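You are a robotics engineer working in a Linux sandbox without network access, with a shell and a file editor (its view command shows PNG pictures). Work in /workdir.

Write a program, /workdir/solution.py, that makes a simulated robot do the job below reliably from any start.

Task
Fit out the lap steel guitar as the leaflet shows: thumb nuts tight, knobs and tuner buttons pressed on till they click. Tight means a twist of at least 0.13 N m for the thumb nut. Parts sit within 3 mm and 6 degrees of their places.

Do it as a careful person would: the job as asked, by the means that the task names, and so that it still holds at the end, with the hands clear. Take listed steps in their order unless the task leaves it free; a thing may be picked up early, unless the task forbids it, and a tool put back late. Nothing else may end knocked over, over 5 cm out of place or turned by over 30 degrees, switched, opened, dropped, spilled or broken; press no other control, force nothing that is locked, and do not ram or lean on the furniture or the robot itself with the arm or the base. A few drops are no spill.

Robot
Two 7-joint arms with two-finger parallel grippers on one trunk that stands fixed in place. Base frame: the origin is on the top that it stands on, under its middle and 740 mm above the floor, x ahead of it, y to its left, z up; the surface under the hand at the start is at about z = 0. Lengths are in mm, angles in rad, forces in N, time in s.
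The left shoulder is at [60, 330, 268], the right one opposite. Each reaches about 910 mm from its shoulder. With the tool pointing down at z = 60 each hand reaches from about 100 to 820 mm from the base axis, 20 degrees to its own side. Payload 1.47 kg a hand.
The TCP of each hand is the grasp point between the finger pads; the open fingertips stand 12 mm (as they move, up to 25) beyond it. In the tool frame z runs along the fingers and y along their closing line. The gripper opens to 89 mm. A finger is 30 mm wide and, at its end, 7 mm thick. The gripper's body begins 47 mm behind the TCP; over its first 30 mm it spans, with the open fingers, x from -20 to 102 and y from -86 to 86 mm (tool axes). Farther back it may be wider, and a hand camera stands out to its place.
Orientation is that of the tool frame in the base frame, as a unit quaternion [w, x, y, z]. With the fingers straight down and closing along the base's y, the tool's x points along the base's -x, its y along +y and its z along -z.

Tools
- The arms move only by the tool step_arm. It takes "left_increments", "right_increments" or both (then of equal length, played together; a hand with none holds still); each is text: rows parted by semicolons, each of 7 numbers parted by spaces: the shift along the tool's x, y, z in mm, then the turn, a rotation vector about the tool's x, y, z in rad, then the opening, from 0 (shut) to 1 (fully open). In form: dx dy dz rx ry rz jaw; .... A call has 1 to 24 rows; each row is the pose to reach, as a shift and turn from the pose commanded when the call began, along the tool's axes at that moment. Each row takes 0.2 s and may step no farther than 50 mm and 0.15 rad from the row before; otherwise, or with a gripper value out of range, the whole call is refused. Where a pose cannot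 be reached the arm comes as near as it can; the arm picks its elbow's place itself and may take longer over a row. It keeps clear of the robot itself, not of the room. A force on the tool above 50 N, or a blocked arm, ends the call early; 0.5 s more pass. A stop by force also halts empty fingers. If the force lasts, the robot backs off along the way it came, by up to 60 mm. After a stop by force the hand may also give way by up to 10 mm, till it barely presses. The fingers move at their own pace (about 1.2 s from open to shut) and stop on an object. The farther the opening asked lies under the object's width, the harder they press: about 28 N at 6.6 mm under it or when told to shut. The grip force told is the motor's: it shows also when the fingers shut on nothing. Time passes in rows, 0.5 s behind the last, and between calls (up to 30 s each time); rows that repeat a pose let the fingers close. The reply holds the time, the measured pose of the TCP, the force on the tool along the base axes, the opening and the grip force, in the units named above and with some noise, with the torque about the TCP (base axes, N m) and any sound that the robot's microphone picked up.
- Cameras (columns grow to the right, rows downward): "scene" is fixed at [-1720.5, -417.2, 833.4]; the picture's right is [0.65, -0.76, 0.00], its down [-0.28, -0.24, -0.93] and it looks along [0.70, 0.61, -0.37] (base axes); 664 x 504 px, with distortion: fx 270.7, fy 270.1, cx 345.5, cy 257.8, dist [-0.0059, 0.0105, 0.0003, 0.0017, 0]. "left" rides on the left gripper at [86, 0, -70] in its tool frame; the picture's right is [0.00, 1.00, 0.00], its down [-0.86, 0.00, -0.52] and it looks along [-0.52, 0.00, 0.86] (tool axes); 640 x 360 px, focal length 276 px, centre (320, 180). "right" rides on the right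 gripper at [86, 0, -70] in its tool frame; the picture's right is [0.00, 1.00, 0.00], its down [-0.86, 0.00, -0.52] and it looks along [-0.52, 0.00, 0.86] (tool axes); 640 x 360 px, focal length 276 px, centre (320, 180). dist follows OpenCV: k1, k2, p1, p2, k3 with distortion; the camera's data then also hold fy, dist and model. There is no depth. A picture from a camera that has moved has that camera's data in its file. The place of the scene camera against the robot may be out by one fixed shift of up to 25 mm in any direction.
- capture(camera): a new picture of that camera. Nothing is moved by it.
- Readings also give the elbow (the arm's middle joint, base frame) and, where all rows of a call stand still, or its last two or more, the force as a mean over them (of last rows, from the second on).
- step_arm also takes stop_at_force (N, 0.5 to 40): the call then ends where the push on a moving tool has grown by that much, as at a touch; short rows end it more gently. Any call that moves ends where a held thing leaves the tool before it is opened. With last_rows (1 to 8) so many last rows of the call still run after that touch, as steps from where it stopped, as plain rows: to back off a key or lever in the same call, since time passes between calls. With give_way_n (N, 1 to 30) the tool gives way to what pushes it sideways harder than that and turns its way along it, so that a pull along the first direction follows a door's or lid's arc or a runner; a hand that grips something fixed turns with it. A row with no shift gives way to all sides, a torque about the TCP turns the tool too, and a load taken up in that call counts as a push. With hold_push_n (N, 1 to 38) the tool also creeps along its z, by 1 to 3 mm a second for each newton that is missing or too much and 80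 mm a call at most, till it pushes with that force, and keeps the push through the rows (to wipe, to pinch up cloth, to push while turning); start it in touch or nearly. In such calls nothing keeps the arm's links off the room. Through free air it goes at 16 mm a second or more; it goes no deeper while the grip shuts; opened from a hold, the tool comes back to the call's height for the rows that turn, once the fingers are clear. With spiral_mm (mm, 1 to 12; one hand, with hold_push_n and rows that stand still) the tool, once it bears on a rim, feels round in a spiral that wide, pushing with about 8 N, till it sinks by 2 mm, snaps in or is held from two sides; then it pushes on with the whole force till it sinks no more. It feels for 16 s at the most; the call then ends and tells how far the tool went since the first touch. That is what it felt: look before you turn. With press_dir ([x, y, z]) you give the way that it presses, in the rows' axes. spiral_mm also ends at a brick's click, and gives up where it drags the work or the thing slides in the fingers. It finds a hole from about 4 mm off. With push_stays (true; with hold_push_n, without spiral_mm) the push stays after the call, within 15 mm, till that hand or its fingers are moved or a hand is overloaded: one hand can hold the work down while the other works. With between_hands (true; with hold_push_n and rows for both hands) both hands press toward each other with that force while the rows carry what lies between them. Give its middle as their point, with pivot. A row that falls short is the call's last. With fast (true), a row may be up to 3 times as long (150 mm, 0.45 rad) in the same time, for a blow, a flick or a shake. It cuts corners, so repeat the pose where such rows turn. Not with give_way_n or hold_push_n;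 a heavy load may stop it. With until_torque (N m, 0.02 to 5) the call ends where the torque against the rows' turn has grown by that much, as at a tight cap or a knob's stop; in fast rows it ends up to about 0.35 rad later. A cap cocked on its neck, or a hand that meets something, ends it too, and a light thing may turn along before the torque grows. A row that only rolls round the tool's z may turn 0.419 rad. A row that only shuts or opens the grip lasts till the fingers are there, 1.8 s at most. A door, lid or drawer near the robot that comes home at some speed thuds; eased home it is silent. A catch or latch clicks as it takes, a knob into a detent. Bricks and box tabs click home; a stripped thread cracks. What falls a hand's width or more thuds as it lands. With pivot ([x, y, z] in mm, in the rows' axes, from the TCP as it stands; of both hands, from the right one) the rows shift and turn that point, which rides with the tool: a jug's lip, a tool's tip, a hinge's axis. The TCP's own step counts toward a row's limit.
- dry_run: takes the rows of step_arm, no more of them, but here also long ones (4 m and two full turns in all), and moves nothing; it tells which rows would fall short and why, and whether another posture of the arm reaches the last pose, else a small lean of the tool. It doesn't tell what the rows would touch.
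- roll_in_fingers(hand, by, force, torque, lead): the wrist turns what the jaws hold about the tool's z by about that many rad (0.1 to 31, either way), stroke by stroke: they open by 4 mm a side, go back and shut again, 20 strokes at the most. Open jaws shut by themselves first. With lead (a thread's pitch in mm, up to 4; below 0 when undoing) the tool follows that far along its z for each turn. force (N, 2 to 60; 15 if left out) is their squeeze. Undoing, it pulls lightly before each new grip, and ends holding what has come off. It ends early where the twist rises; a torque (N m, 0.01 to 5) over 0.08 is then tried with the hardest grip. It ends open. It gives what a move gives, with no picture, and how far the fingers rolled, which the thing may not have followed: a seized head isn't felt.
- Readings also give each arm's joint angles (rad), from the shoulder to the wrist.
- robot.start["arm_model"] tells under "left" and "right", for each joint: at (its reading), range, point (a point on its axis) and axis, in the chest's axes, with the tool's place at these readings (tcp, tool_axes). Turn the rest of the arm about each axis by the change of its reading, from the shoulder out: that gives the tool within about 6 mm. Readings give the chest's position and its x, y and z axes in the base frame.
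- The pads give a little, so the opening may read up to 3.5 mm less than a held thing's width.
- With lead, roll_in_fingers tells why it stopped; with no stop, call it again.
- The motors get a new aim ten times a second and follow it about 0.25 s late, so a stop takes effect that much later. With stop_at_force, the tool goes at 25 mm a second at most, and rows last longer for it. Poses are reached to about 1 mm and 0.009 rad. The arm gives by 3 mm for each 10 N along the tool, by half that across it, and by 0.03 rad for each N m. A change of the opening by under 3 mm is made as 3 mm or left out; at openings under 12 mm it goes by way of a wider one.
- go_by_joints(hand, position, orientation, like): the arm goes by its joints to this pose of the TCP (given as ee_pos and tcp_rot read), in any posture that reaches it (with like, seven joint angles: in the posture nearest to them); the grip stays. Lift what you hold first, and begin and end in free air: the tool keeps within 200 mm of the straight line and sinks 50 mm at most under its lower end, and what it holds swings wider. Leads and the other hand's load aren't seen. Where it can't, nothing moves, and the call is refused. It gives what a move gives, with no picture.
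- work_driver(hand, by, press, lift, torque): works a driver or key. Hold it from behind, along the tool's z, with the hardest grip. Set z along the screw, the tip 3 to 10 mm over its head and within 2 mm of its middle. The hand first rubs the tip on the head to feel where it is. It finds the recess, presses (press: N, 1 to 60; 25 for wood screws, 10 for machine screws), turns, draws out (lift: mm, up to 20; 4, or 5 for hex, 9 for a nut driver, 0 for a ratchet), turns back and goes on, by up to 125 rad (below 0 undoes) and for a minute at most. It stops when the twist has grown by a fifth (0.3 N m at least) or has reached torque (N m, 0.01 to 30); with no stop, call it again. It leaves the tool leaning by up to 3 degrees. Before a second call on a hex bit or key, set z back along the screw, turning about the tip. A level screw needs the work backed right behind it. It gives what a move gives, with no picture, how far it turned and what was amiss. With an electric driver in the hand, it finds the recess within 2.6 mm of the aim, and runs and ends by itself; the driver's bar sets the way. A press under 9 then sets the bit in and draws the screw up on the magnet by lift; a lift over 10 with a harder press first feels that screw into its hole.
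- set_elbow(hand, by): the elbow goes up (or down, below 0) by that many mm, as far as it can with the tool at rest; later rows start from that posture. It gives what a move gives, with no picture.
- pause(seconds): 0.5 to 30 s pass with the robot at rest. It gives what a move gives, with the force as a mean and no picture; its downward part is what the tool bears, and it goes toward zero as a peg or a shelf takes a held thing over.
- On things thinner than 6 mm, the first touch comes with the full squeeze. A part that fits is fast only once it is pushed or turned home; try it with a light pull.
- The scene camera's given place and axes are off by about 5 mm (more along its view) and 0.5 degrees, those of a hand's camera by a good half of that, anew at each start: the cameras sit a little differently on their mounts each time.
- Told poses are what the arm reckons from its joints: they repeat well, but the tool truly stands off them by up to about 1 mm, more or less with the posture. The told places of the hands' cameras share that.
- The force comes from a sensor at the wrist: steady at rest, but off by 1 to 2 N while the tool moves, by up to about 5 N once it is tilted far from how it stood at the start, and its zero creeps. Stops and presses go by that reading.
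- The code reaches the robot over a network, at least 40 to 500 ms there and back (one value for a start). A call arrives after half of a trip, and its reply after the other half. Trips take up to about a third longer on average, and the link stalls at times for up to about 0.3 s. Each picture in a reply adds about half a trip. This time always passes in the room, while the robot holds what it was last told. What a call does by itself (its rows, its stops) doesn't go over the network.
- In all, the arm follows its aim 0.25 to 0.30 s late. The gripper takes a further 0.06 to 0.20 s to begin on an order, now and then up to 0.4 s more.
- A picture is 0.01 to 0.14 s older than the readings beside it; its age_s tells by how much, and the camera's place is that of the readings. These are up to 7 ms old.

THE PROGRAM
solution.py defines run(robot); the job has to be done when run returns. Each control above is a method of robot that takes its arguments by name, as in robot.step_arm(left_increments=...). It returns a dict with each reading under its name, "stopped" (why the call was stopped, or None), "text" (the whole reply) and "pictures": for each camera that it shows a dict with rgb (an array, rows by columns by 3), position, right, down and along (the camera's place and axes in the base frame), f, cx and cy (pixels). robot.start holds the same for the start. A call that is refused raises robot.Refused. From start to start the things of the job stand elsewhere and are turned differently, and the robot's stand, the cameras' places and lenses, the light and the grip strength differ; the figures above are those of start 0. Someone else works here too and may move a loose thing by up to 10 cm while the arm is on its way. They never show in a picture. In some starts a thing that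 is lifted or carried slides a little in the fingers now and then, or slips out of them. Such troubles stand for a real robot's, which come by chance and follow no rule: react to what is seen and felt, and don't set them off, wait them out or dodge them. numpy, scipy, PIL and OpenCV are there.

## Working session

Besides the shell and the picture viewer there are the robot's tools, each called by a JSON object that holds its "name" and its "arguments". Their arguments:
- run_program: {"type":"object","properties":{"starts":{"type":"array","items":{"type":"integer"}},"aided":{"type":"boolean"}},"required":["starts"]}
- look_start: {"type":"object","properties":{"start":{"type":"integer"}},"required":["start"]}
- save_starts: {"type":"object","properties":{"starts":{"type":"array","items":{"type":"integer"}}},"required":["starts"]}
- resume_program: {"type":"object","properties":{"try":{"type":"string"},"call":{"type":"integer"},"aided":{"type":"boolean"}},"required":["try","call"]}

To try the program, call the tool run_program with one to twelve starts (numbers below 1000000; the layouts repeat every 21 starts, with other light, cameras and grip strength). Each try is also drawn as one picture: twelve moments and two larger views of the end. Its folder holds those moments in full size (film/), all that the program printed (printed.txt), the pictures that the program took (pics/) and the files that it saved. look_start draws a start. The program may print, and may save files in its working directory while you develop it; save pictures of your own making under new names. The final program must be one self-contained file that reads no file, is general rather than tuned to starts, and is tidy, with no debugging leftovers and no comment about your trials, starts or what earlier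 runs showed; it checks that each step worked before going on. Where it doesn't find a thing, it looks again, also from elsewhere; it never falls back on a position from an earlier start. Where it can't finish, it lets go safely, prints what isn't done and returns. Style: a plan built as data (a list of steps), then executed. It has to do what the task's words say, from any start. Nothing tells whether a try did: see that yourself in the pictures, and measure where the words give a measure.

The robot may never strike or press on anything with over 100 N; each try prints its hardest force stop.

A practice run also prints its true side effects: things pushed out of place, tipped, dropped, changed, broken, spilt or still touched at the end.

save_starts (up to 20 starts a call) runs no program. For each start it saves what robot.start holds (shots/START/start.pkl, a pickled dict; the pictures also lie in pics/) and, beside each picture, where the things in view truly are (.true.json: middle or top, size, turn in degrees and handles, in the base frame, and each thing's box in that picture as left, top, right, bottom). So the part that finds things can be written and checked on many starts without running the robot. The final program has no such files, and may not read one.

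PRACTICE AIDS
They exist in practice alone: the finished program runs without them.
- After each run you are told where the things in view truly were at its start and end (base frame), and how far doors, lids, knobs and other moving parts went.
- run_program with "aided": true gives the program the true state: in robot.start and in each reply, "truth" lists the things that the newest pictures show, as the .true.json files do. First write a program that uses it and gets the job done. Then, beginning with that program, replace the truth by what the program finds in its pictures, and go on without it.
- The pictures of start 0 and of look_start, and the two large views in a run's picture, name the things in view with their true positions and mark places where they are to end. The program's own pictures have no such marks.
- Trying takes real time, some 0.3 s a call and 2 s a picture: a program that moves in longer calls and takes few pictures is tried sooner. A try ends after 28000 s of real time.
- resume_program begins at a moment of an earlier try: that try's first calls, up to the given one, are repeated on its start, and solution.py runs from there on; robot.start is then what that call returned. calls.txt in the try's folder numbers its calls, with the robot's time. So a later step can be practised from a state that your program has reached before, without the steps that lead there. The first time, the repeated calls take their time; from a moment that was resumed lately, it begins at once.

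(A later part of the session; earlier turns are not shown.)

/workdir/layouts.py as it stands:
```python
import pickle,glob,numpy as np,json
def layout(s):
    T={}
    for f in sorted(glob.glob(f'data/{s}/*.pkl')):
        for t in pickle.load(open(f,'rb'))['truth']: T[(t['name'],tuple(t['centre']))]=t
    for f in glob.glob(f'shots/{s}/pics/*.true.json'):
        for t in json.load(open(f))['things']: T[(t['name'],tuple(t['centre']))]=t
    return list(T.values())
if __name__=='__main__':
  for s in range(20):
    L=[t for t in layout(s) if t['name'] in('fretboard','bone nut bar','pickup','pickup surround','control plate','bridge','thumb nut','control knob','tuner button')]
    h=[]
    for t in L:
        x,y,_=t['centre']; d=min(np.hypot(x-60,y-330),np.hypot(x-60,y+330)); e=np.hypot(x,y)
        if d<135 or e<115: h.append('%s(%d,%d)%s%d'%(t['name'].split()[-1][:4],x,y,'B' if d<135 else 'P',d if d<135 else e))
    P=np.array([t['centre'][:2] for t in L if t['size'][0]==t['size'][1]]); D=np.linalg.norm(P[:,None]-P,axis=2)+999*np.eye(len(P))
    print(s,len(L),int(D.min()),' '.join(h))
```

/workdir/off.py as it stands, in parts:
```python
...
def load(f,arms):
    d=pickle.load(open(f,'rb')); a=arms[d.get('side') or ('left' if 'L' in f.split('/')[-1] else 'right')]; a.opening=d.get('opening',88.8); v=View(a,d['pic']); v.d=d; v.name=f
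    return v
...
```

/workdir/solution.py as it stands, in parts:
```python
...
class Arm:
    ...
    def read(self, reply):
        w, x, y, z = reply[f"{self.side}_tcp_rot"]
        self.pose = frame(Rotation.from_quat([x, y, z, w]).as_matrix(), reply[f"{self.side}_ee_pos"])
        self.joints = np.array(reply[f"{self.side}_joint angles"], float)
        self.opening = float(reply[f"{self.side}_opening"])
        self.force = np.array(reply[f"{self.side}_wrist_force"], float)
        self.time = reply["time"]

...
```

View /workdir/runs/043_start1211/film.png

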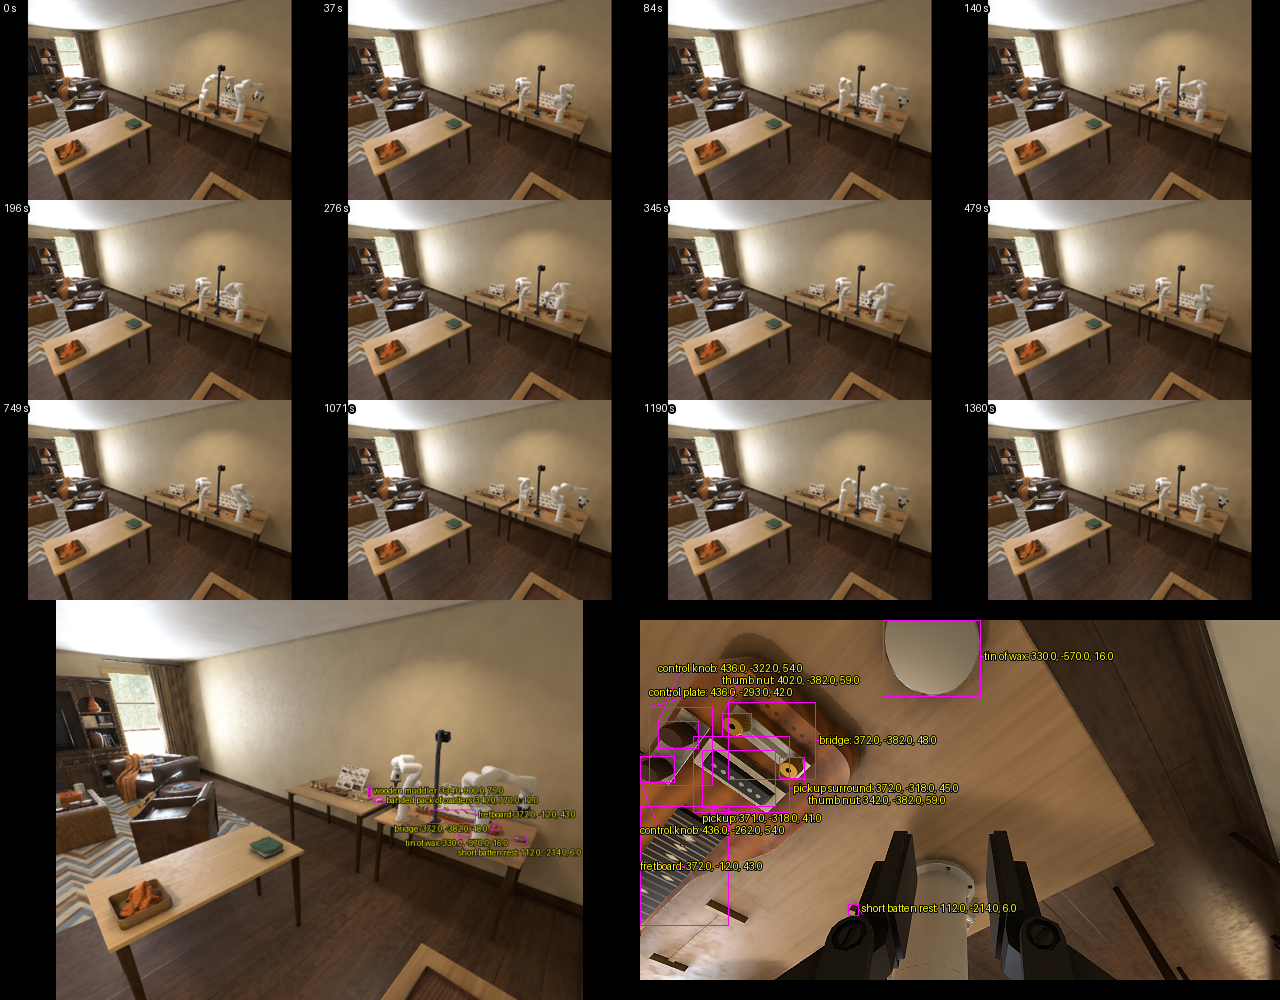

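```bash
cd /workdir && cat > heads.py <<'EOF'
import sys,glob,json,re,cv2,numpy as np
from layouts import layout
ims=[]
for d in sorted(glob.glob(f'runs/{sys.argv[1]}_start*')):
    s=int(d.split('start')[1])
    body={0:None}
    try: B=[t for t in layout(s%21) if t['name']=='lap steel body'][0]['centre']
    except Exception: B=[372,5,0]
    P=np.array([B[0],B[1]+305,52.]); pick=None
    for f in sorted(glob.glob(d+'/pics/*.json'),key=lambda f:int(f.split('/')[-1].split('_')[0])):
        if 'scene' in f or 'true' in f: continue
        c=json.load(open(f)); v=P-c['position']; z=v@c['along']
        if z>0 and np.linalg.norm(v)<260:
            u=np.array([c['cx']+c['f']*(v@c['right'])/z,c['cy']+c['f']*(v@c['down'])/z])
            if 90<u[0]<550 and 40<u[1]<290: pick=f,u,c['f']*85/z
    f,u,r=pick; im=cv2.imread(f.replace('.json','.png'))
    M=np.array([[150/r,0,160-u[0]*150/r],[0,150/r,130-u[1]*150/r]]); im=cv2.warpAffine(im,M,(320,260),flags=cv2.INTER_CUBIC)
    cv2.putText(im,'%d #%s'%(s,f.split('/')[-1].split('_')[0]),(3,14),0,.5,(0,255,255),1); ims.append(im)
while len(ims)%4: ims.append(ims[0]*0)
cv2.imwrite('v/heads.jpg',np.vstack([np.hstack(ims[i:i+4]) for i in range(0,len(ims),4)]),[1,85])
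EOF
python3 heads.py 043
```

```text
(no output)
```

View /workdir/v/heads.jpg

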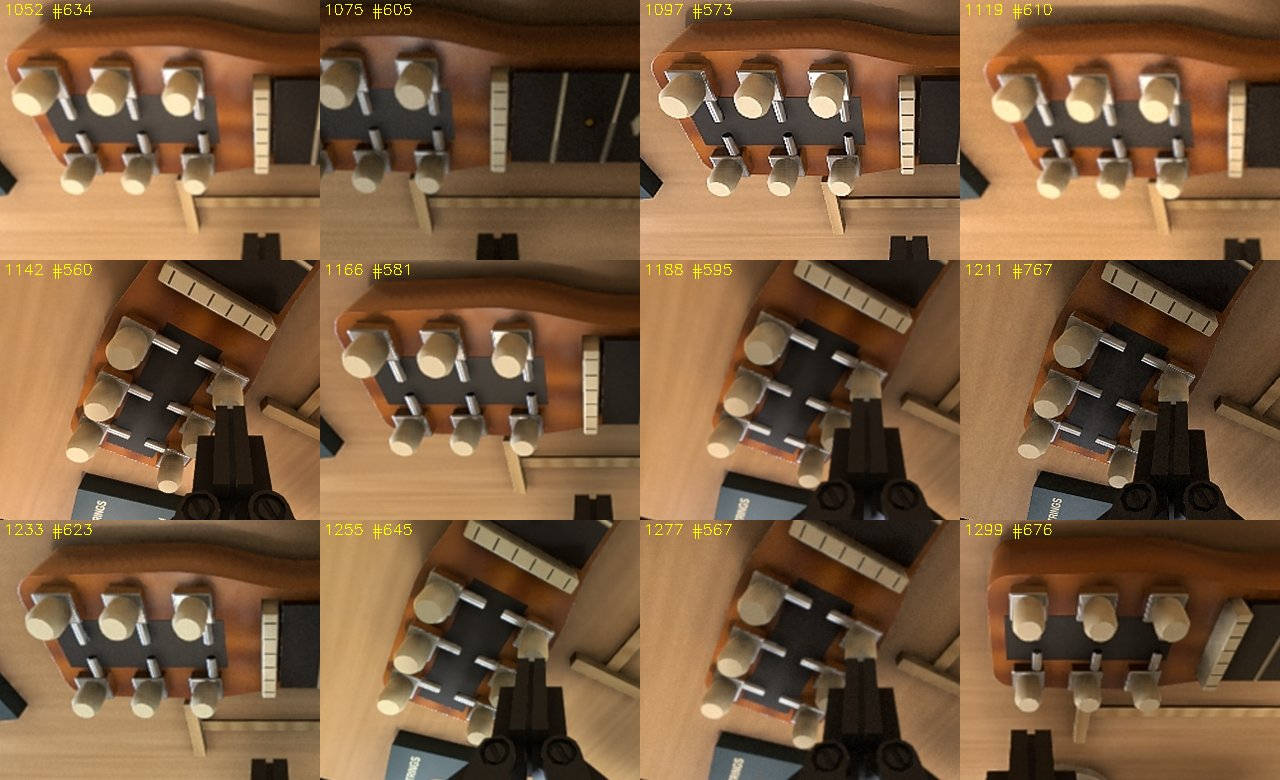

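```bash
cd /workdir; cmp solution.py sol_043.py && python3 -c "
print([(s,s%21) for s in (42000,53131,64053,75607,86109,97618,108163,219649,331946,443113,554405,665717)])"
```

```text
[(42000, 0), (53131, 1), (64053, 3), (75607, 7), (86109, 9), (97618, 10), (108163, 13), (219649, 10), (331946, 20), (443113, 13), (554405, 5), (665717, 17)]
```

{"name": "run_program", "arguments": {"starts": [42000,53131,64053,75607,86109,97618,108163,219649,331946,443113,554405,665717]}}

```text
start 42000: the program ran to its end; ended at 1039 s after 529 calls; force stops 0; side effects: none; picture: runs/044_start42000/film.png
truly, at the start (base frame, mm): fretboard middle [260.0, 235.0, 15.0], turned -90.0 degrees; pickup middle [246.0, -41.0, 15.0], turned -8.0 degrees; pickup surround middle [226.0, -165.0, 5.0], turned 6.0 degrees; control plate middle [118.0, -142.0, 14.0], turned -66.0 degrees; bridge middle [259.0, -269.0, 9.0], turned 1.0 degrees; leaflet middle [597.0, 153.0, 133.0], turned -89.0 degrees; lap steel body middle [372.0, 55.0, 30.0], turned -90.0 degrees; long batten rest middle [260.0, 235.0, 6.0], turned -90.0 degrees; short batten rest middle [118.0, -142.0, 6.0], turned -66.0 degrees
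truly, at the end (base frame, mm): fretboard middle [372.0, 88.0, 43.0], turned -90.0 degrees; pickup middle [371.0, -218.0, 41.0], turned -90.0 degrees; pickup surround middle [372.0, -218.0, 45.0], turned -90.0 degrees; control plate middle [435.0, -192.0, 42.0], turned -90.0 degrees; bridge middle [371.0, -282.0, 48.0], turned 90.0 degrees; thumb nut middle [341.0, -282.0, 59.0], turned -115.0 degrees; thumb nut middle [401.0, -282.0, 59.0], turned -136.0 degrees; control knob middle [435.0, -162.0, 54.0], turned -140.0 degrees; control knob middle [435.0, -222.0, 54.0], turned 174.0 degrees; packet of strings middle [330.0, 570.0, 9.0], turned -82.0 degrees; tin of wax middle [330.0, -470.0, 16.0], turned -90.0 degrees; long batten rest middle [260.0, 235.0, 6.0], turned -90.0 degrees; banded pack of coasters middle [340.0, 870.0, 12.0], turned -90.0 degrees
The guitar is fitted out.

start 53131: the program ran to its end; ended at 1122 s after 546 calls; force stops 0; side effects: none; picture: runs/044_start53131/film.png
truly, at the start (base frame, mm): fretboard middle [260.0, 235.0, 15.0], turned -90.0 degrees; pickup middle [235.0, -42.0, 15.0], turned -5.0 degrees; pickup surround middle [205.0, -149.0, 5.0], turned 23.0 degrees; control plate middle [109.0, -76.0, 14.0], turned -96.0 degrees; thumb nut middle [279.0, -388.0, 7.0], turned -89.0 degrees; lap steel body middle [372.0, 55.0, 30.0], turned -90.0 degrees; leaflet middle [598.0, 87.0, 133.0], turned -94.0 degrees; packet of strings middle [330.0, 570.0, 9.0], turned -82.0 degrees; long batten rest middle [260.0, 235.0, 6.0], turned -90.0 degrees
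truly, at the end (base frame, mm): fretboard middle [372.0, 88.0, 43.0], turned -90.0 degrees; pickup middle [372.0, -218.0, 41.0], turned -90.0 degrees; pickup surround middle [372.0, -218.0, 45.0], turned -90.0 degrees; control plate middle [436.0, -191.0, 42.0], turned 90.0 degrees; bridge middle [372.0, -282.0, 48.0], turned 90.0 degrees; thumb nut middle [402.0, -282.0, 59.0], turned 173.0 degrees; thumb nut middle [342.0, -282.0, 59.0], turned -89.0 degrees; control knob middle [436.0, -162.0, 54.0], turned -114.0 degrees; control knob middle [436.0, -222.0, 54.0], turned -176.0 degrees; packet of strings middle [330.0, 570.0, 9.0], turned -82.0 degrees; tin of wax middle [330.0, -470.0, 16.0], turned -90.0 degrees; long batten rest middle [260.0, 235.0, 6.0], turned -90.0 degrees; banded pack of coasters middle [340.0, 870.0, 12.0], turned -90.0 degrees
The guitar is fitted out.

start 64053: the program ran to its end; ended at 1271 s after 667 calls; force stops 0; side effects: none; picture: runs/044_start64053/film.png
truly, at the start (base frame, mm): fretboard middle [210.0, 285.0, 15.0], turned -90.0 degrees; bone nut bar middle [127.0, 116.0, 12.0], turned 21.0 degrees; pickup middle [188.0, 11.0, 15.0], turned 7.0 degrees; pickup surround middle [184.0, -96.0, 5.0], turned 8.0 degrees; control plate middle [90.0, -118.0, 14.0], turned -79.0 degrees; bridge middle [199.0, -252.0, 9.0], turned 9.0 degrees; control knob middle [87.0, -29.0, 9.0], turned -99.0 degrees; leaflet middle [525.0, 242.0, 133.0], turned -92.0 degrees; packet of strings middle [280.0, 620.0, 9.0], turned -82.0 degrees; lap steel body middle [322.0, 105.0, 30.0], turned -90.0 degrees
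truly, at the end (base frame, mm): fretboard middle [322.0, 138.0, 43.0], turned -90.0 degrees; pickup middle [322.0, -168.0, 41.0], turned 90.0 degrees; pickup surround middle [321.0, -169.0, 45.0], turned 89.0 degrees; control plate middle [386.0, -142.0, 42.0], turned 90.0 degrees; bridge middle [322.0, -232.0, 48.0], turned -91.0 degrees; thumb nut middle [292.0, -232.0, 59.0], turned 104.0 degrees; thumb nut middle [352.0, -232.0, 59.0], turned 121.0 degrees; control knob middle [386.0, -112.0, 54.0], turned -44.0 degrees; control knob middle [386.0, -172.0, 54.0], turned -62.0 degrees; packet of strings middle [280.0, 620.0, 9.0], turned -82.0 degrees; tin of wax middle [280.0, -420.0, 16.0], turned -90.0 degrees; long batten rest middle [210.0, 285.0, 6.0], turned -90.0 degrees; leaflet middle [525.0, 242.0, 133.0], turned -92.0 degrees
Trouble with the bone nut bar at (0, 245) on the body: the part slipped out of the fingers.
Trouble with the thumb nut at (-30, -337) on the body: the part slipped out of the fingers.
Trouble with the tuner button at (-28, 321) on the body: a pose was out of reach.
The guitar is fitted out.

start 75607: the program ran to its end; ended at 1382 s after 617 calls; force stops 0; side effects: none; picture: runs/044_start75607/film.png
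truly, at the start (base frame, mm): fretboard middle [210.0, 185.0, 15.0], turned -90.0 degrees; bone nut bar middle [90.0, -3.0, 12.0], turned 24.0 degrees; pickup middle [198.0, -71.0, 15.0], turned 5.0 degrees; control plate middle [72.0, -141.0, 14.0], turned -80.0 degrees; bridge middle [184.0, -317.0, 9.0], turned -6.0 degrees; thumb nut middle [173.0, -417.0, 7.0], turned -60.0 degrees; control knob middle [150.0, -40.0, 9.0], turned -86.0 degrees; control knob middle [149.0, -104.0, 9.0], turned -98.0 degrees; leaflet middle [528.0, 37.0, 133.0], turned -92.0 degrees; lap steel body middle [322.0, 5.0, 30.0], turned -90.0 degrees; tin of wax middle [280.0, -520.0, 16.0], turned -90.0 degrees
truly, at the end (base frame, mm): fretboard middle [322.0, 38.0, 43.0], turned -90.0 degrees; bone nut bar middle [322.0, 250.0, 44.0], turned -90.0 degrees; pickup middle [322.0, -268.0, 41.0], turned -90.0 degrees; pickup surround middle [321.0, -267.0, 45.0], turned -90.0 degrees; control plate middle [386.0, -242.0, 42.0], turned -90.0 degrees; bridge middle [322.0, -332.0, 48.0], turned -90.0 degrees; thumb nut middle [292.0, -332.0, 59.0], turned -160.0 degrees; thumb nut middle [352.0, -332.0, 59.0], turned -36.0 degrees; control knob middle [386.0, -272.0, 54.0], turned -146.0 degrees; control knob middle [386.0, -212.0, 54.0], turned -142.0 degrees; tuner button middle [294.0, 326.0, 59.0], turned -97.0 degrees; tuner button middle [294.0, 362.0, 59.0], turned 11.0 degrees; tuner button middle [350.0, 290.0, 59.0], turned -24.0 degrees; tuner button middle [350.0, 326.0, 59.0], turned -62.0 degrees; tuner button middle [294.0, 290.0, 59.0], turned 170.0 degrees; tuner button middle [350.0, 362.0, 59.0], turned 20.0 degrees
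The guitar is fitted out.

start 86109: the program ran to its end; ended at 1107 s after 588 calls; force stops 0; side effects: none; picture: runs/044_start86109/film.png
truly, at the start (base frame, mm): fretboard middle [210.0, 185.0, 15.0], turned -90.0 degrees; pickup middle [204.0, -86.0, 15.0], turned 10.0 degrees; pickup surround middle [154.0, -193.0, 5.0], turned -12.0 degrees; control plate middle [74.0, -115.0, 14.0], turned -72.0 degrees; bridge middle [189.0, -361.0, 9.0], turned 29.0 degrees; leaflet middle [527.0, 39.0, 133.0], turned -88.0 degrees; lap steel body middle [322.0, 5.0, 30.0], turned -90.0 degrees; tin of wax middle [280.0, -520.0, 16.0], turned -90.0 degrees
truly, at the end (base frame, mm): fretboard middle [322.0, 38.0, 43.0], turned -90.0 degrees; bone nut bar middle [322.0, 250.0, 44.0], turned -90.0 degrees; pickup middle [322.0, -268.0, 41.0], turned -90.0 degrees; pickup surround middle [321.0, -268.0, 45.0], turned -90.0 degrees; control plate middle [386.0, -242.0, 42.0], turned 90.0 degrees; bridge middle [321.0, -332.0, 48.0], turned 90.0 degrees; thumb nut middle [292.0, -332.0, 59.0], turned 122.0 degrees; thumb nut middle [352.0, -332.0, 59.0], turned -177.0 degrees; control knob middle [386.0, -272.0, 54.0], turned -139.0 degrees; control knob middle [386.0, -212.0, 54.0], turned -132.0 degrees; tuner button middle [294.0, 290.0, 59.0], turned -45.0 degrees; tuner button middle [294.0, 362.0, 59.0], turned -22.0 degrees; tuner button middle [294.0, 326.0, 59.0], turned -155.0 degrees; tuner button middle [350.0, 290.0, 59.0], turned -90.0 degrees; tuner button middle [350.0, 326.0, 59.0], turned -89.0 degrees; tuner button middle [350.0, 362.0, 59.0], turned 12.0 degrees
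The guitar is fitted out.

start 97618: the program ran to its end; ended at 1206 s after 585 calls; force stops 0; side effects: none; picture: runs/044_start97618/film.png
truly, at the start (base frame, mm): fretboard middle [260.0, 135.0, 15.0], turned -90.0 degrees; bone nut bar middle [155.0, -39.0, 12.0], turned 2.0 degrees; pickup middle [258.0, -155.0, 15.0], turned 4.0 degrees; pickup surround middle [247.0, -264.0, 5.0], turned -1.0 degrees; control plate middle [169.0, -257.0, 14.0], turned -89.0 degrees; bridge middle [227.0, -389.0, 9.0], turned 5.0 degrees; thumb nut middle [179.0, -359.0, 7.0], turned -56.0 degrees; thumb nut middle [285.0, -468.0, 7.0], turned -55.0 degrees; control knob middle [141.0, -160.0, 9.0], turned -93.0 degrees; control knob middle [193.0, -109.0, 9.0], turned -94.0 degrees; tuner button middle [102.0, 208.0, 10.0], turned -105.0 degrees; tuner button middle [166.0, 237.0, 10.0], turned -98.0 degrees; tuner button middle [119.0, 157.0, 10.0], turned -94.0 degrees; tuner button middle [90.0, 38.0, 10.0], turned -65.0 degrees; tuner button middle [104.0, -44.0, 10.0], turned -118.0 degrees; tuner button middle [149.0, 46.0, 10.0], turned -123.0 degrees
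truly, at the end (base frame, mm): fretboard middle [372.0, -13.0, 43.0], turned -90.0 degrees; bone nut bar middle [372.0, 199.0, 44.0], turned -90.0 degrees; pickup middle [371.0, -319.0, 41.0], turned -90.0 degrees; pickup surround middle [370.0, -320.0, 45.0], turned -90.0 degrees; control plate middle [435.0, -294.0, 42.0], turned -90.0 degrees; bridge middle [371.0, -383.0, 48.0], turned 90.0 degrees; thumb nut middle [401.0, -383.0, 59.0], turned 17.0 degrees; thumb nut middle [341.0, -383.0, 59.0], turned -30.0 degrees; control knob middle [435.0, -323.0, 54.0], turned 177.0 degrees; control knob middle [435.0, -263.0, 54.0], turned -124.0 degrees; tuner button middle [400.0, 239.0, 59.0], turned -91.0 degrees; tuner button middle [345.0, 311.0, 59.0], turned -54.0 degrees; tuner button middle [401.0, 275.0, 59.0], turned -78.0 degrees; tuner button middle [344.0, 239.0, 59.0], turned -156.0 degrees; tuner button middle [345.0, 275.0, 59.0], turned -13.0 degrees; tuner button middle [401.0, 311.0, 59.0], turned -64.0 degrees
The guitar is fitted out.

start 108163: the program ran to its end; ended at 1265 s after 630 calls; force stops 0; side effects: none; picture: runs/044_start108163/film.png
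truly, at the start (base frame, mm): fretboard middle [260.0, 135.0, 15.0], turned -90.0 degrees; bone nut bar middle [169.0, -31.0, 12.0], turned 7.0 degrees; pickup middle [230.0, -124.0, 15.0], turned 18.0 degrees; control plate middle [108.0, -134.0, 14.0], turned -74.0 degrees; bridge middle [248.0, -415.0, 9.0], turned 5.0 degrees; leaflet middle [585.0, -35.0, 133.0], turned -92.0 degrees; lap steel body middle [372.0, -45.0, 30.0], turned -90.0 degrees; long batten rest middle [260.0, 135.0, 6.0], turned -90.0 degrees; tin of wax middle [330.0, -570.0, 16.0], turned -90.0 degrees
truly, at the end (base frame, mm): fretboard middle [372.0, -12.0, 43.0], turned -90.0 degrees; pickup middle [371.0, -318.0, 41.0], turned -90.0 degrees; pickup surround middle [371.0, -318.0, 45.0], turned -90.0 degrees; control plate middle [436.0, -292.0, 42.0], turned -90.0 degrees; bridge middle [371.0, -382.0, 48.0], turned 90.0 degrees; thumb nut middle [342.0, -382.0, 59.0], turned -129.0 degrees; thumb nut middle [402.0, -382.0, 59.0], turned -47.0 degrees; control knob middle [436.0, -262.0, 54.0], turned -109.0 degrees; control knob middle [436.0, -322.0, 54.0], turned -139.0 degrees; tin of wax middle [330.0, -570.0, 16.0], turned -90.0 degrees; banded pack of coasters middle [340.0, 770.0, 12.0], turned -90.0 degrees; wooden muddler middle [334.0, 900.0, 75.0], turned -90.0 degrees
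Trouble with the fretboard at (0, 32) on the body: the part slipped out of the fingers.
Trouble with the fretboard at (0, 32) on the body: the fingers met something on the way down.
Trouble with the tuner button at (-28, 321) on the body: the fingers met something on the way down.
The guitar is fitted out.

start 219649: the program ran to its end; ended at 1319 s after 599 calls; force stops 0; side effects: none; picture: runs/044_start219649/film.png
truly, at the start (base frame, mm): fretboard middle [260.0, 135.0, 15.0], turned -90.0 degrees; bone nut bar middle [155.0, -39.0, 12.0], turned 2.0 degrees; pickup middle [258.0, -155.0, 15.0], turned 4.0 degrees; pickup surround middle [247.0, -264.0, 5.0], turned -1.0 degrees; control plate middle [169.0, -257.0, 14.0], turned -89.0 degrees; bridge middle [227.0, -389.0, 9.0], turned 5.0 degrees; thumb nut middle [179.0, -359.0, 7.0], turned -56.0 degrees; thumb nut middle [285.0, -468.0, 7.0], turned -55.0 degrees; control knob middle [141.0, -160.0, 9.0], turned -93.0 degrees; control knob middle [193.0, -109.0, 9.0], turned -94.0 degrees; tuner button middle [102.0, 208.0, 10.0], turned -105.0 degrees; tuner button middle [166.0, 237.0, 10.0], turned -98.0 degrees; tuner button middle [119.0, 157.0, 10.0], turned -94.0 degrees; tuner button middle [90.0, 38.0, 10.0], turned -65.0 degrees; tuner button middle [104.0, -44.0, 10.0], turned -118.0 degrees; tuner button middle [149.0, 46.0, 10.0], turned -123.0 degrees
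truly, at the end (base frame, mm): fretboard middle [371.0, -12.0, 43.0], turned -90.0 degrees; bone nut bar middle [372.0, 200.0, 44.0], turned -90.0 degrees; pickup middle [371.0, -318.0, 41.0], turned -90.0 degrees; pickup surround middle [371.0, -318.0, 45.0], turned -90.0 degrees; control plate middle [434.0, -292.0, 42.0], turned -90.0 degrees; bridge middle [371.0, -382.0, 48.0], turned 90.0 degrees; thumb nut middle [401.0, -382.0, 59.0], turned 17.0 degrees; thumb nut middle [341.0, -382.0, 59.0], turned -27.0 degrees; control knob middle [435.0, -322.0, 54.0], turned 175.0 degrees; control knob middle [435.0, -262.0, 54.0], turned -110.0 degrees; tuner button middle [400.0, 240.0, 59.0], turned -91.0 degrees; tuner button middle [344.0, 312.0, 59.0], turned -55.0 degrees; tuner button middle [400.0, 276.0, 59.0], turned -79.0 degrees; tuner button middle [344.0, 240.0, 59.0], turned 174.0 degrees; tuner button middle [344.0, 276.0, 59.0], turned -178.0 degrees; tuner button middle [400.0, 312.0, 59.0], turned -63.0 degrees
The guitar is fitted out.

start 331946: the program ran to its end; ended at 1314 s after 573 calls; force stops 0; side effects: none; picture: runs/044_start331946/film.png
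truly, at the start (base frame, mm): fretboard middle [260.0, 235.0, 15.0], turned -90.0 degrees; pickup middle [254.0, -43.0, 15.0], turned -13.0 degrees; pickup surround middle [241.0, -192.0, 5.0], turned -7.0 degrees; control plate middle [96.0, -73.0, 14.0], turned -116.0 degrees; control knob middle [191.0, -99.0, 9.0], turned -123.0 degrees; leaflet middle [580.0, 106.0, 133.0], turned -87.0 degrees; lap steel body middle [372.0, 55.0, 30.0], turned -90.0 degrees; long batten rest middle [260.0, 235.0, 6.0], turned -90.0 degrees; short batten rest middle [96.0, -73.0, 6.0], turned -116.0 degrees; tin of wax middle [330.0, -470.0, 16.0], turned -90.0 degrees
truly, at the end (base frame, mm): fretboard middle [372.0, 88.0, 43.0], turned -90.0 degrees; pickup middle [372.0, -218.0, 41.0], turned -90.0 degrees; pickup surround middle [372.0, -218.0, 45.0], turned -90.0 degrees; control plate middle [436.0, -192.0, 42.0], turned 90.0 degrees; bridge middle [371.0, -282.0, 48.0], turned 90.0 degrees; thumb nut middle [402.0, -282.0, 59.0], turned -166.0 degrees; thumb nut middle [342.0, -282.0, 59.0], turned -116.0 degrees; control knob middle [436.0, -162.0, 54.0], turned -154.0 degrees; control knob middle [436.0, -222.0, 54.0], turned 158.0 degrees; packet of strings middle [330.0, 570.0, 9.0], turned -82.0 degrees; tin of wax middle [330.0, -470.0, 16.0], turned -90.0 degrees; long batten rest middle [260.0, 235.0, 6.0], turned -90.0 degrees; banded pack of coasters middle [340.0, 870.0, 12.0], turned -90.0 degrees
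The guitar is fitted out.

start 443113: the program ran to its end; ended at 1010 s after 530 calls; force stops 0; side effects: none; picture: runs/044_start443113/film.png
truly, at the start (base frame, mm): fretboard middle [260.0, 135.0, 15.0], turned -90.0 degrees; bone nut bar middle [169.0, -31.0, 12.0], turned 7.0 degrees; pickup middle [230.0, -124.0, 15.0], turned 18.0 degrees; control plate middle [108.0, -134.0, 14.0], turned -74.0 degrees; bridge middle [248.0, -415.0, 9.0], turned 5.0 degrees; leaflet middle [585.0, -35.0, 133.0], turned -92.0 degrees; lap steel body middle [372.0, -45.0, 30.0], turned -90.0 degrees; long batten rest middle [260.0, 135.0, 6.0], turned -90.0 degrees; tin of wax middle [330.0, -570.0, 16.0], turned -90.0 degrees
truly, at the end (base frame, mm): fretboard middle [372.0, -12.0, 43.0], turned -90.0 degrees; pickup middle [372.0, -318.0, 41.0], turned -90.0 degrees; pickup surround middle [371.0, -318.0, 45.0], turned -90.0 degrees; control plate middle [436.0, -292.0, 42.0], turned -90.0 degrees; bridge middle [372.0, -382.0, 48.0], turned 90.0 degrees; thumb nut middle [342.0, -382.0, 59.0], turned -132.0 degrees; thumb nut middle [402.0, -382.0, 59.0], turned -47.0 degrees; control knob middle [436.0, -262.0, 54.0], turned -123.0 degrees; control knob middle [436.0, -322.0, 54.0], turned -139.0 degrees; tin of wax middle [330.0, -570.0, 16.0], turned -90.0 degrees; banded pack of coasters middle [340.0, 770.0, 12.0], turned -90.0 degrees; wooden muddler middle [334.0, 900.0, 75.0], turned -90.0 degrees
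The guitar is fitted out.

start 554405: the program ran to its end; ended at 1190 s after 551 calls; force stops 0; side effects: none; picture: runs/044_start554405/film.png
truly, at the start (base frame, mm): fretboard middle [260.0, 235.0, 15.0], turned -90.0 degrees; pickup surround middle [217.0, -164.0, 5.0], turned -5.0 degrees; lap steel body middle [372.0, 55.0, 30.0], turned -90.0 degrees; long batten rest middle [260.0, 235.0, 6.0], turned -90.0 degrees; leaflet middle [593.0, 114.0, 133.0], turned -97.0 degrees; packet of strings middle [330.0, 570.0, 9.0], turned -82.0 degrees
truly, at the end (base frame, mm): fretboard middle [372.0, 88.0, 43.0], turned -90.0 degrees; pickup middle [372.0, -218.0, 41.0], turned -90.0 degrees; pickup surround middle [372.0, -218.0, 45.0], turned -90.0 degrees; control plate middle [436.0, -192.0, 42.0], turned 90.0 degrees; bridge middle [372.0, -282.0, 48.0], turned 90.0 degrees; thumb nut middle [402.0, -282.0, 59.0], turned -168.0 degrees; thumb nut middle [342.0, -282.0, 59.0], turned -106.0 degrees; control knob middle [436.0, -222.0, 54.0], turned 173.0 degrees; control knob middle [436.0, -162.0, 54.0], turned -115.0 degrees; packet of strings middle [330.0, 570.0, 9.0], turned -82.0 degrees; tin of wax middle [330.0, -470.0, 16.0], turned -90.0 degrees; long batten rest middle [260.0, 235.0, 6.0], turned -90.0 degrees; banded pack of coasters middle [340.0, 870.0, 12.0], turned -90.0 degrees
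Trouble with the pickup surround at (0, -273) on the body: the fingers met something on the way down.
The guitar is fitted out.

start 665717: the program ran to its end; ended at 1024 s after 542 calls; force stops 0; side effects: none; picture: runs/044_start665717/film.png
truly, at the start (base frame, mm): fretboard middle [260.0, 135.0, 15.0], turned -90.0 degrees; bone nut bar middle [131.0, -62.0, 12.0], turned -13.0 degrees; pickup middle [247.0, -151.0, 15.0], turned 0.0 degrees; pickup surround middle [227.0, -261.0, 5.0], turned 2.0 degrees; control plate middle [96.0, -175.0, 14.0], turned -111.0 degrees; bridge middle [245.0, -418.0, 9.0], turned -2.0 degrees; lap steel body middle [372.0, -45.0, 30.0], turned -90.0 degrees; leaflet middle [599.0, 62.0, 133.0], turned -87.0 degrees; long batten rest middle [260.0, 135.0, 6.0], turned -90.0 degrees; tin of wax middle [330.0, -570.0, 16.0], turned -90.0 degrees
truly, at the end (base frame, mm): fretboard middle [372.0, -12.0, 43.0], turned -90.0 degrees; pickup middle [372.0, -318.0, 41.0], turned -90.0 degrees; pickup surround middle [372.0, -318.0, 45.0], turned -90.0 degrees; control plate middle [436.0, -292.0, 42.0], turned -90.0 degrees; bridge middle [372.0, -382.0, 48.0], turned 90.0 degrees; thumb nut middle [402.0, -382.0, 59.0], turned -141.0 degrees; thumb nut middle [342.0, -382.0, 59.0], turned -40.0 degrees; control knob middle [436.0, -262.0, 54.0], turned -100.0 degrees; control knob middle [436.0, -322.0, 54.0], turned -151.0 degrees; tin of wax middle [330.0, -570.0, 16.0], turned -90.0 degrees; packet of strings middle [330.0, 470.0, 9.0], turned -82.0 degrees; banded pack of coasters middle [340.0, 770.0, 12.0], turned -90.0 degrees
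The guitar is fitted out.
```

```bash
cd /workdir; python3 heads.py 044; cat runs/04[34]_start*/printed.txt | grep Trouble | sed -E 's/.*: //' | sort | uniq -c; grep -l "slipped" runs/04[34]_start*/printed.txt; grep -l Trouble runs/04[34]_start*/printed.txt | wc -l
```

```text
      1 a pose was out of reach.
      3 the fingers met something on the way down.
      8 the part slipped out of the fingers.
runs/043_start1211/printed.txt
runs/043_start1277/printed.txt
runs/044_start108163/printed.txt
runs/044_start64053/printed.txt
5
```

View /workdir/v/heads.jpg

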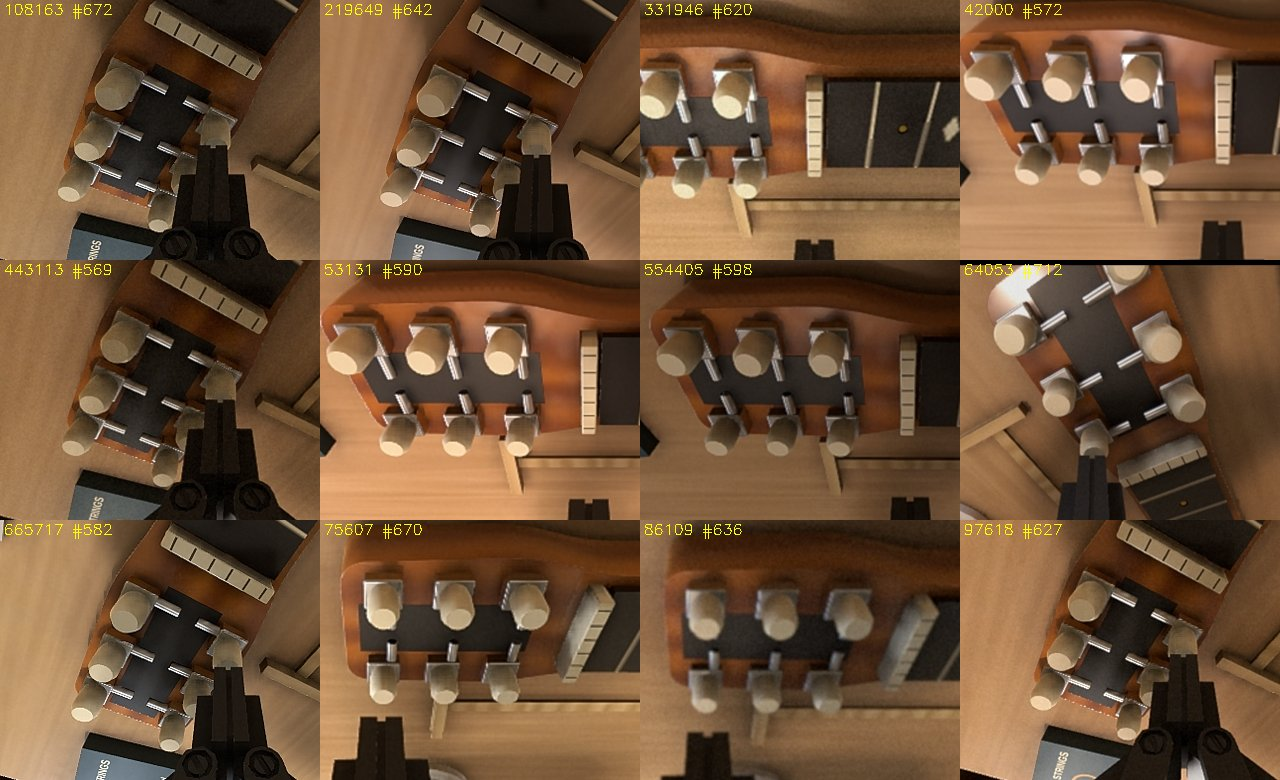

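```bash
cd /workdir && cmp solution.py sol_043.py && cmp solution.py runs/044_start42000/solution.py && sed -n 1,18p solution.py && grep -nE "open\(|pickle|print\(|truth|TODO|debug|trial|practice|earlier" solution.py; grep -nE "#" solution.py | grep -v -- "----" | cut -c1-150; python3 - <<'EOF'
import ast,re,cv2,numpy as np,glob
src=open('solution.py').read(); t=ast.parse(src)
names=[n.name for n in ast.walk(t) if isinstance(n,(ast.FunctionDef,ast.ClassDef))]+[x.id for n in t.body if isinstance(n,ast.Assign) for tg in n.targets for x in ast.walk(tg) if isinstance(x,ast.Name)]+[(a.asname or a.name) for n in t.body if isinstance(n,(ast.Import,ast.ImportFrom)) for a in n.names]
print('unused:',[n for n in names if len(re.findall(r'\b'+n+r'\b',src))<2])
fs=sorted(glob.glob('runs/044_start331946/pics/*left.png'),key=lambda f:int(f.split('/')[-1].split('_')[0]))[-4:]
print(fs); cv2.imwrite('v/m.jpg',np.hstack([cv2.imread(f) for f in fs[:2]]))
EOF
```

```text
"""Fits out the lap steel guitar with two arms and their hand cameras.

The job is the list PLAN. Every thing is known by its shape alone: it is found by its colour and placed exactly by
laying its edges over the pictures. Lengths are in mm, forces in N, and angles in degrees unless a name says rad.
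"""
import math
from contextlib import suppress
from dataclasses import dataclass, replace
from functools import lru_cache
from itertools import product

import cv2
import numpy as np
from scipy.spatial.transform import Rotation

# ------------------------------------------------------------------------------------------------------- poses

UP = np.array([0.0, 0.0, 1.0])
670:    """Works toward the pose that best covers the shape's colour and edges, by ever smaller trial steps."""
1979:                print(f"Trouble with {step}: {trouble}.")
2015:                print(f"Trouble with the survey: {trouble}.")
2032:    print("\n".join(f"Not done: {step}." for step in PLAN if not job.done(step)) or "The guitar is fitted out.")
76:# A solid is a row: its axes (9), middle (3), half sizes (3) and the radius of its upright corners (1).
157:# An edge point is a row: its place (3), its direction (3), the normals of the two faces that meet there (6),
158:# whether it shows only on the outline (1), and whether it bounds a dark (1) or a bright (-1) mark, or neither (0).
271:# A part's origin is the middle of its underside and its x runs along it. The body's y runs toward its head.
272:# A colour is a range of log(red / green), of log(green / blue) and of log(green), each less that of the table.
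290:    repeat: int = 180  # the turn about z after which it looks the same; 0 if it is round
291:    grip_height: float = 0.0  # the fingertips stay this far above its underside
292:    stand: np.ndarray = None  # the rest that it is laid out on, if any
304:        self.tumbles = self.size[1] < 2 * self.size[2]  # it may come to lie on its side or upside down
369:BULK = BODY.solids[BODY.solids[:, 12] > 5]  # without the pins, which go through parts
371:# The slanted and curved stretches of the outline tell too little about the body's place along its length.
406:BACKDROP = solid(pose(100, 0, 0, pitch=28) @ pose(100, 0, 140), [200, 900, 320])  # room left for the leaflet's easel
528:    fit: float = 0.0  # the share of the edges in view that the pictures bear out
529:    share: float = 0.0  # the number of edge points in view, against those of the whole shape
542:SURE = 0.45  # a sighting with a lower score is not believed
780:STIFFNESS = 2.3  # N for each mm that the tool is commanded into a surface below it
781:CLEAR_HEIGHT = 76.0  # what travels, fingers or part, stays this high: above all that stands on the body
965:RELAY_COST = 40  # of each time that a fallen part has to be set down and taken anew
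967:OFF_MIDDLE = 45  # a part that is held farther from its middle swings in the fingers
968:DEAD_END = 1000  # the cost of a spot from which a part cannot be brought any nearer to its seat
969:LEANS = (-55, 36)  # any farther, and the palm or the camera meets the table
976:    lost: bool = False  # if so, the pose is where it was last
977:    inspected: bool = False  # whether it was seen from close by, and from several sides
992:    hold: np.ndarray  # the tool's pose in the part's frame
994:    slant: float  # how far from straight up the hand backs away; a leaning hand has to come in from its side
996:    relays: int = 0  # how often the part must be set down and taken anew before it can go to its seat
997:    leaves: np.ndarray = None  # for a fallen part, its pose over a spot of the table when this grip lets it go
999:    room: float = LEAST_ROOM  # what the hand has to leave between itself and other things
1049:                free_height = max(shape.grip_height, corner + 1 + rise)  # how much of its side the pads leave bare
1333:    seat: np.ndarray  # the part's final pose on the body
1334:    entry: float  # how far above its seat the part first meets what it goes onto
1335:    rest: float = 0.0  # how far above its seat it stays until it is fastened
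1355:# Viewpoints are (x, y, z, heading, lean) of the left hand; the right hand takes their mirror images.
1362:LEVELS = (0, 12, 18, 40, 46)  # the tops on which a part may stand: table, rests, what lies on them, body, fretboard
1364:TIME_LIMIT = 4500.0  # s
1365:TIGHT_TORQUE, THREAD_PITCH = 0.2, 1.0  # N m, mm
1367:SEATED = 2.6  # a part that seems to stay higher than this above its seat has caught on something
1822:        if shape.round and offset(as_taken, grip.hold)[1] < 12:  # so small a tilt rights itself
unused: ['__str__']
['runs/044_start331946/pics/616_left.png', 'runs/044_start331946/pics/618_left.png', 'runs/044_start331946/pics/620_left.png', 'runs/044_start331946/pics/622_left.png']
```

View /workdir/v/m.jpg

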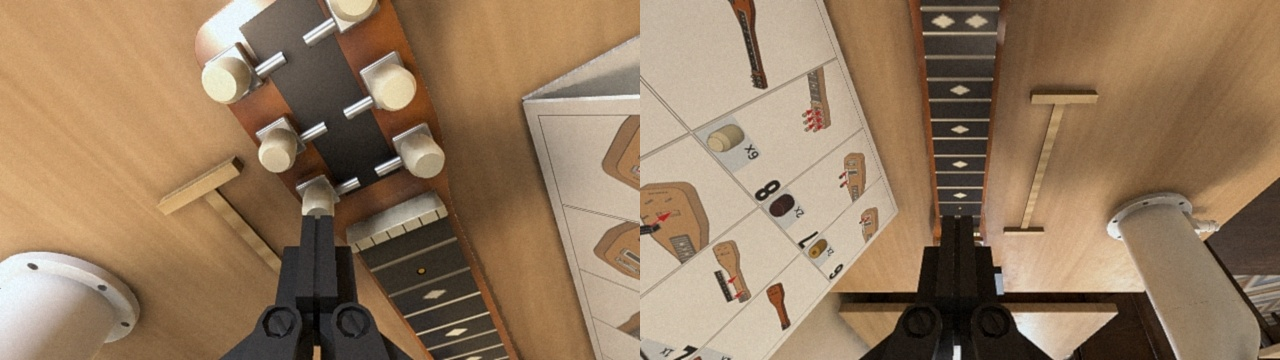

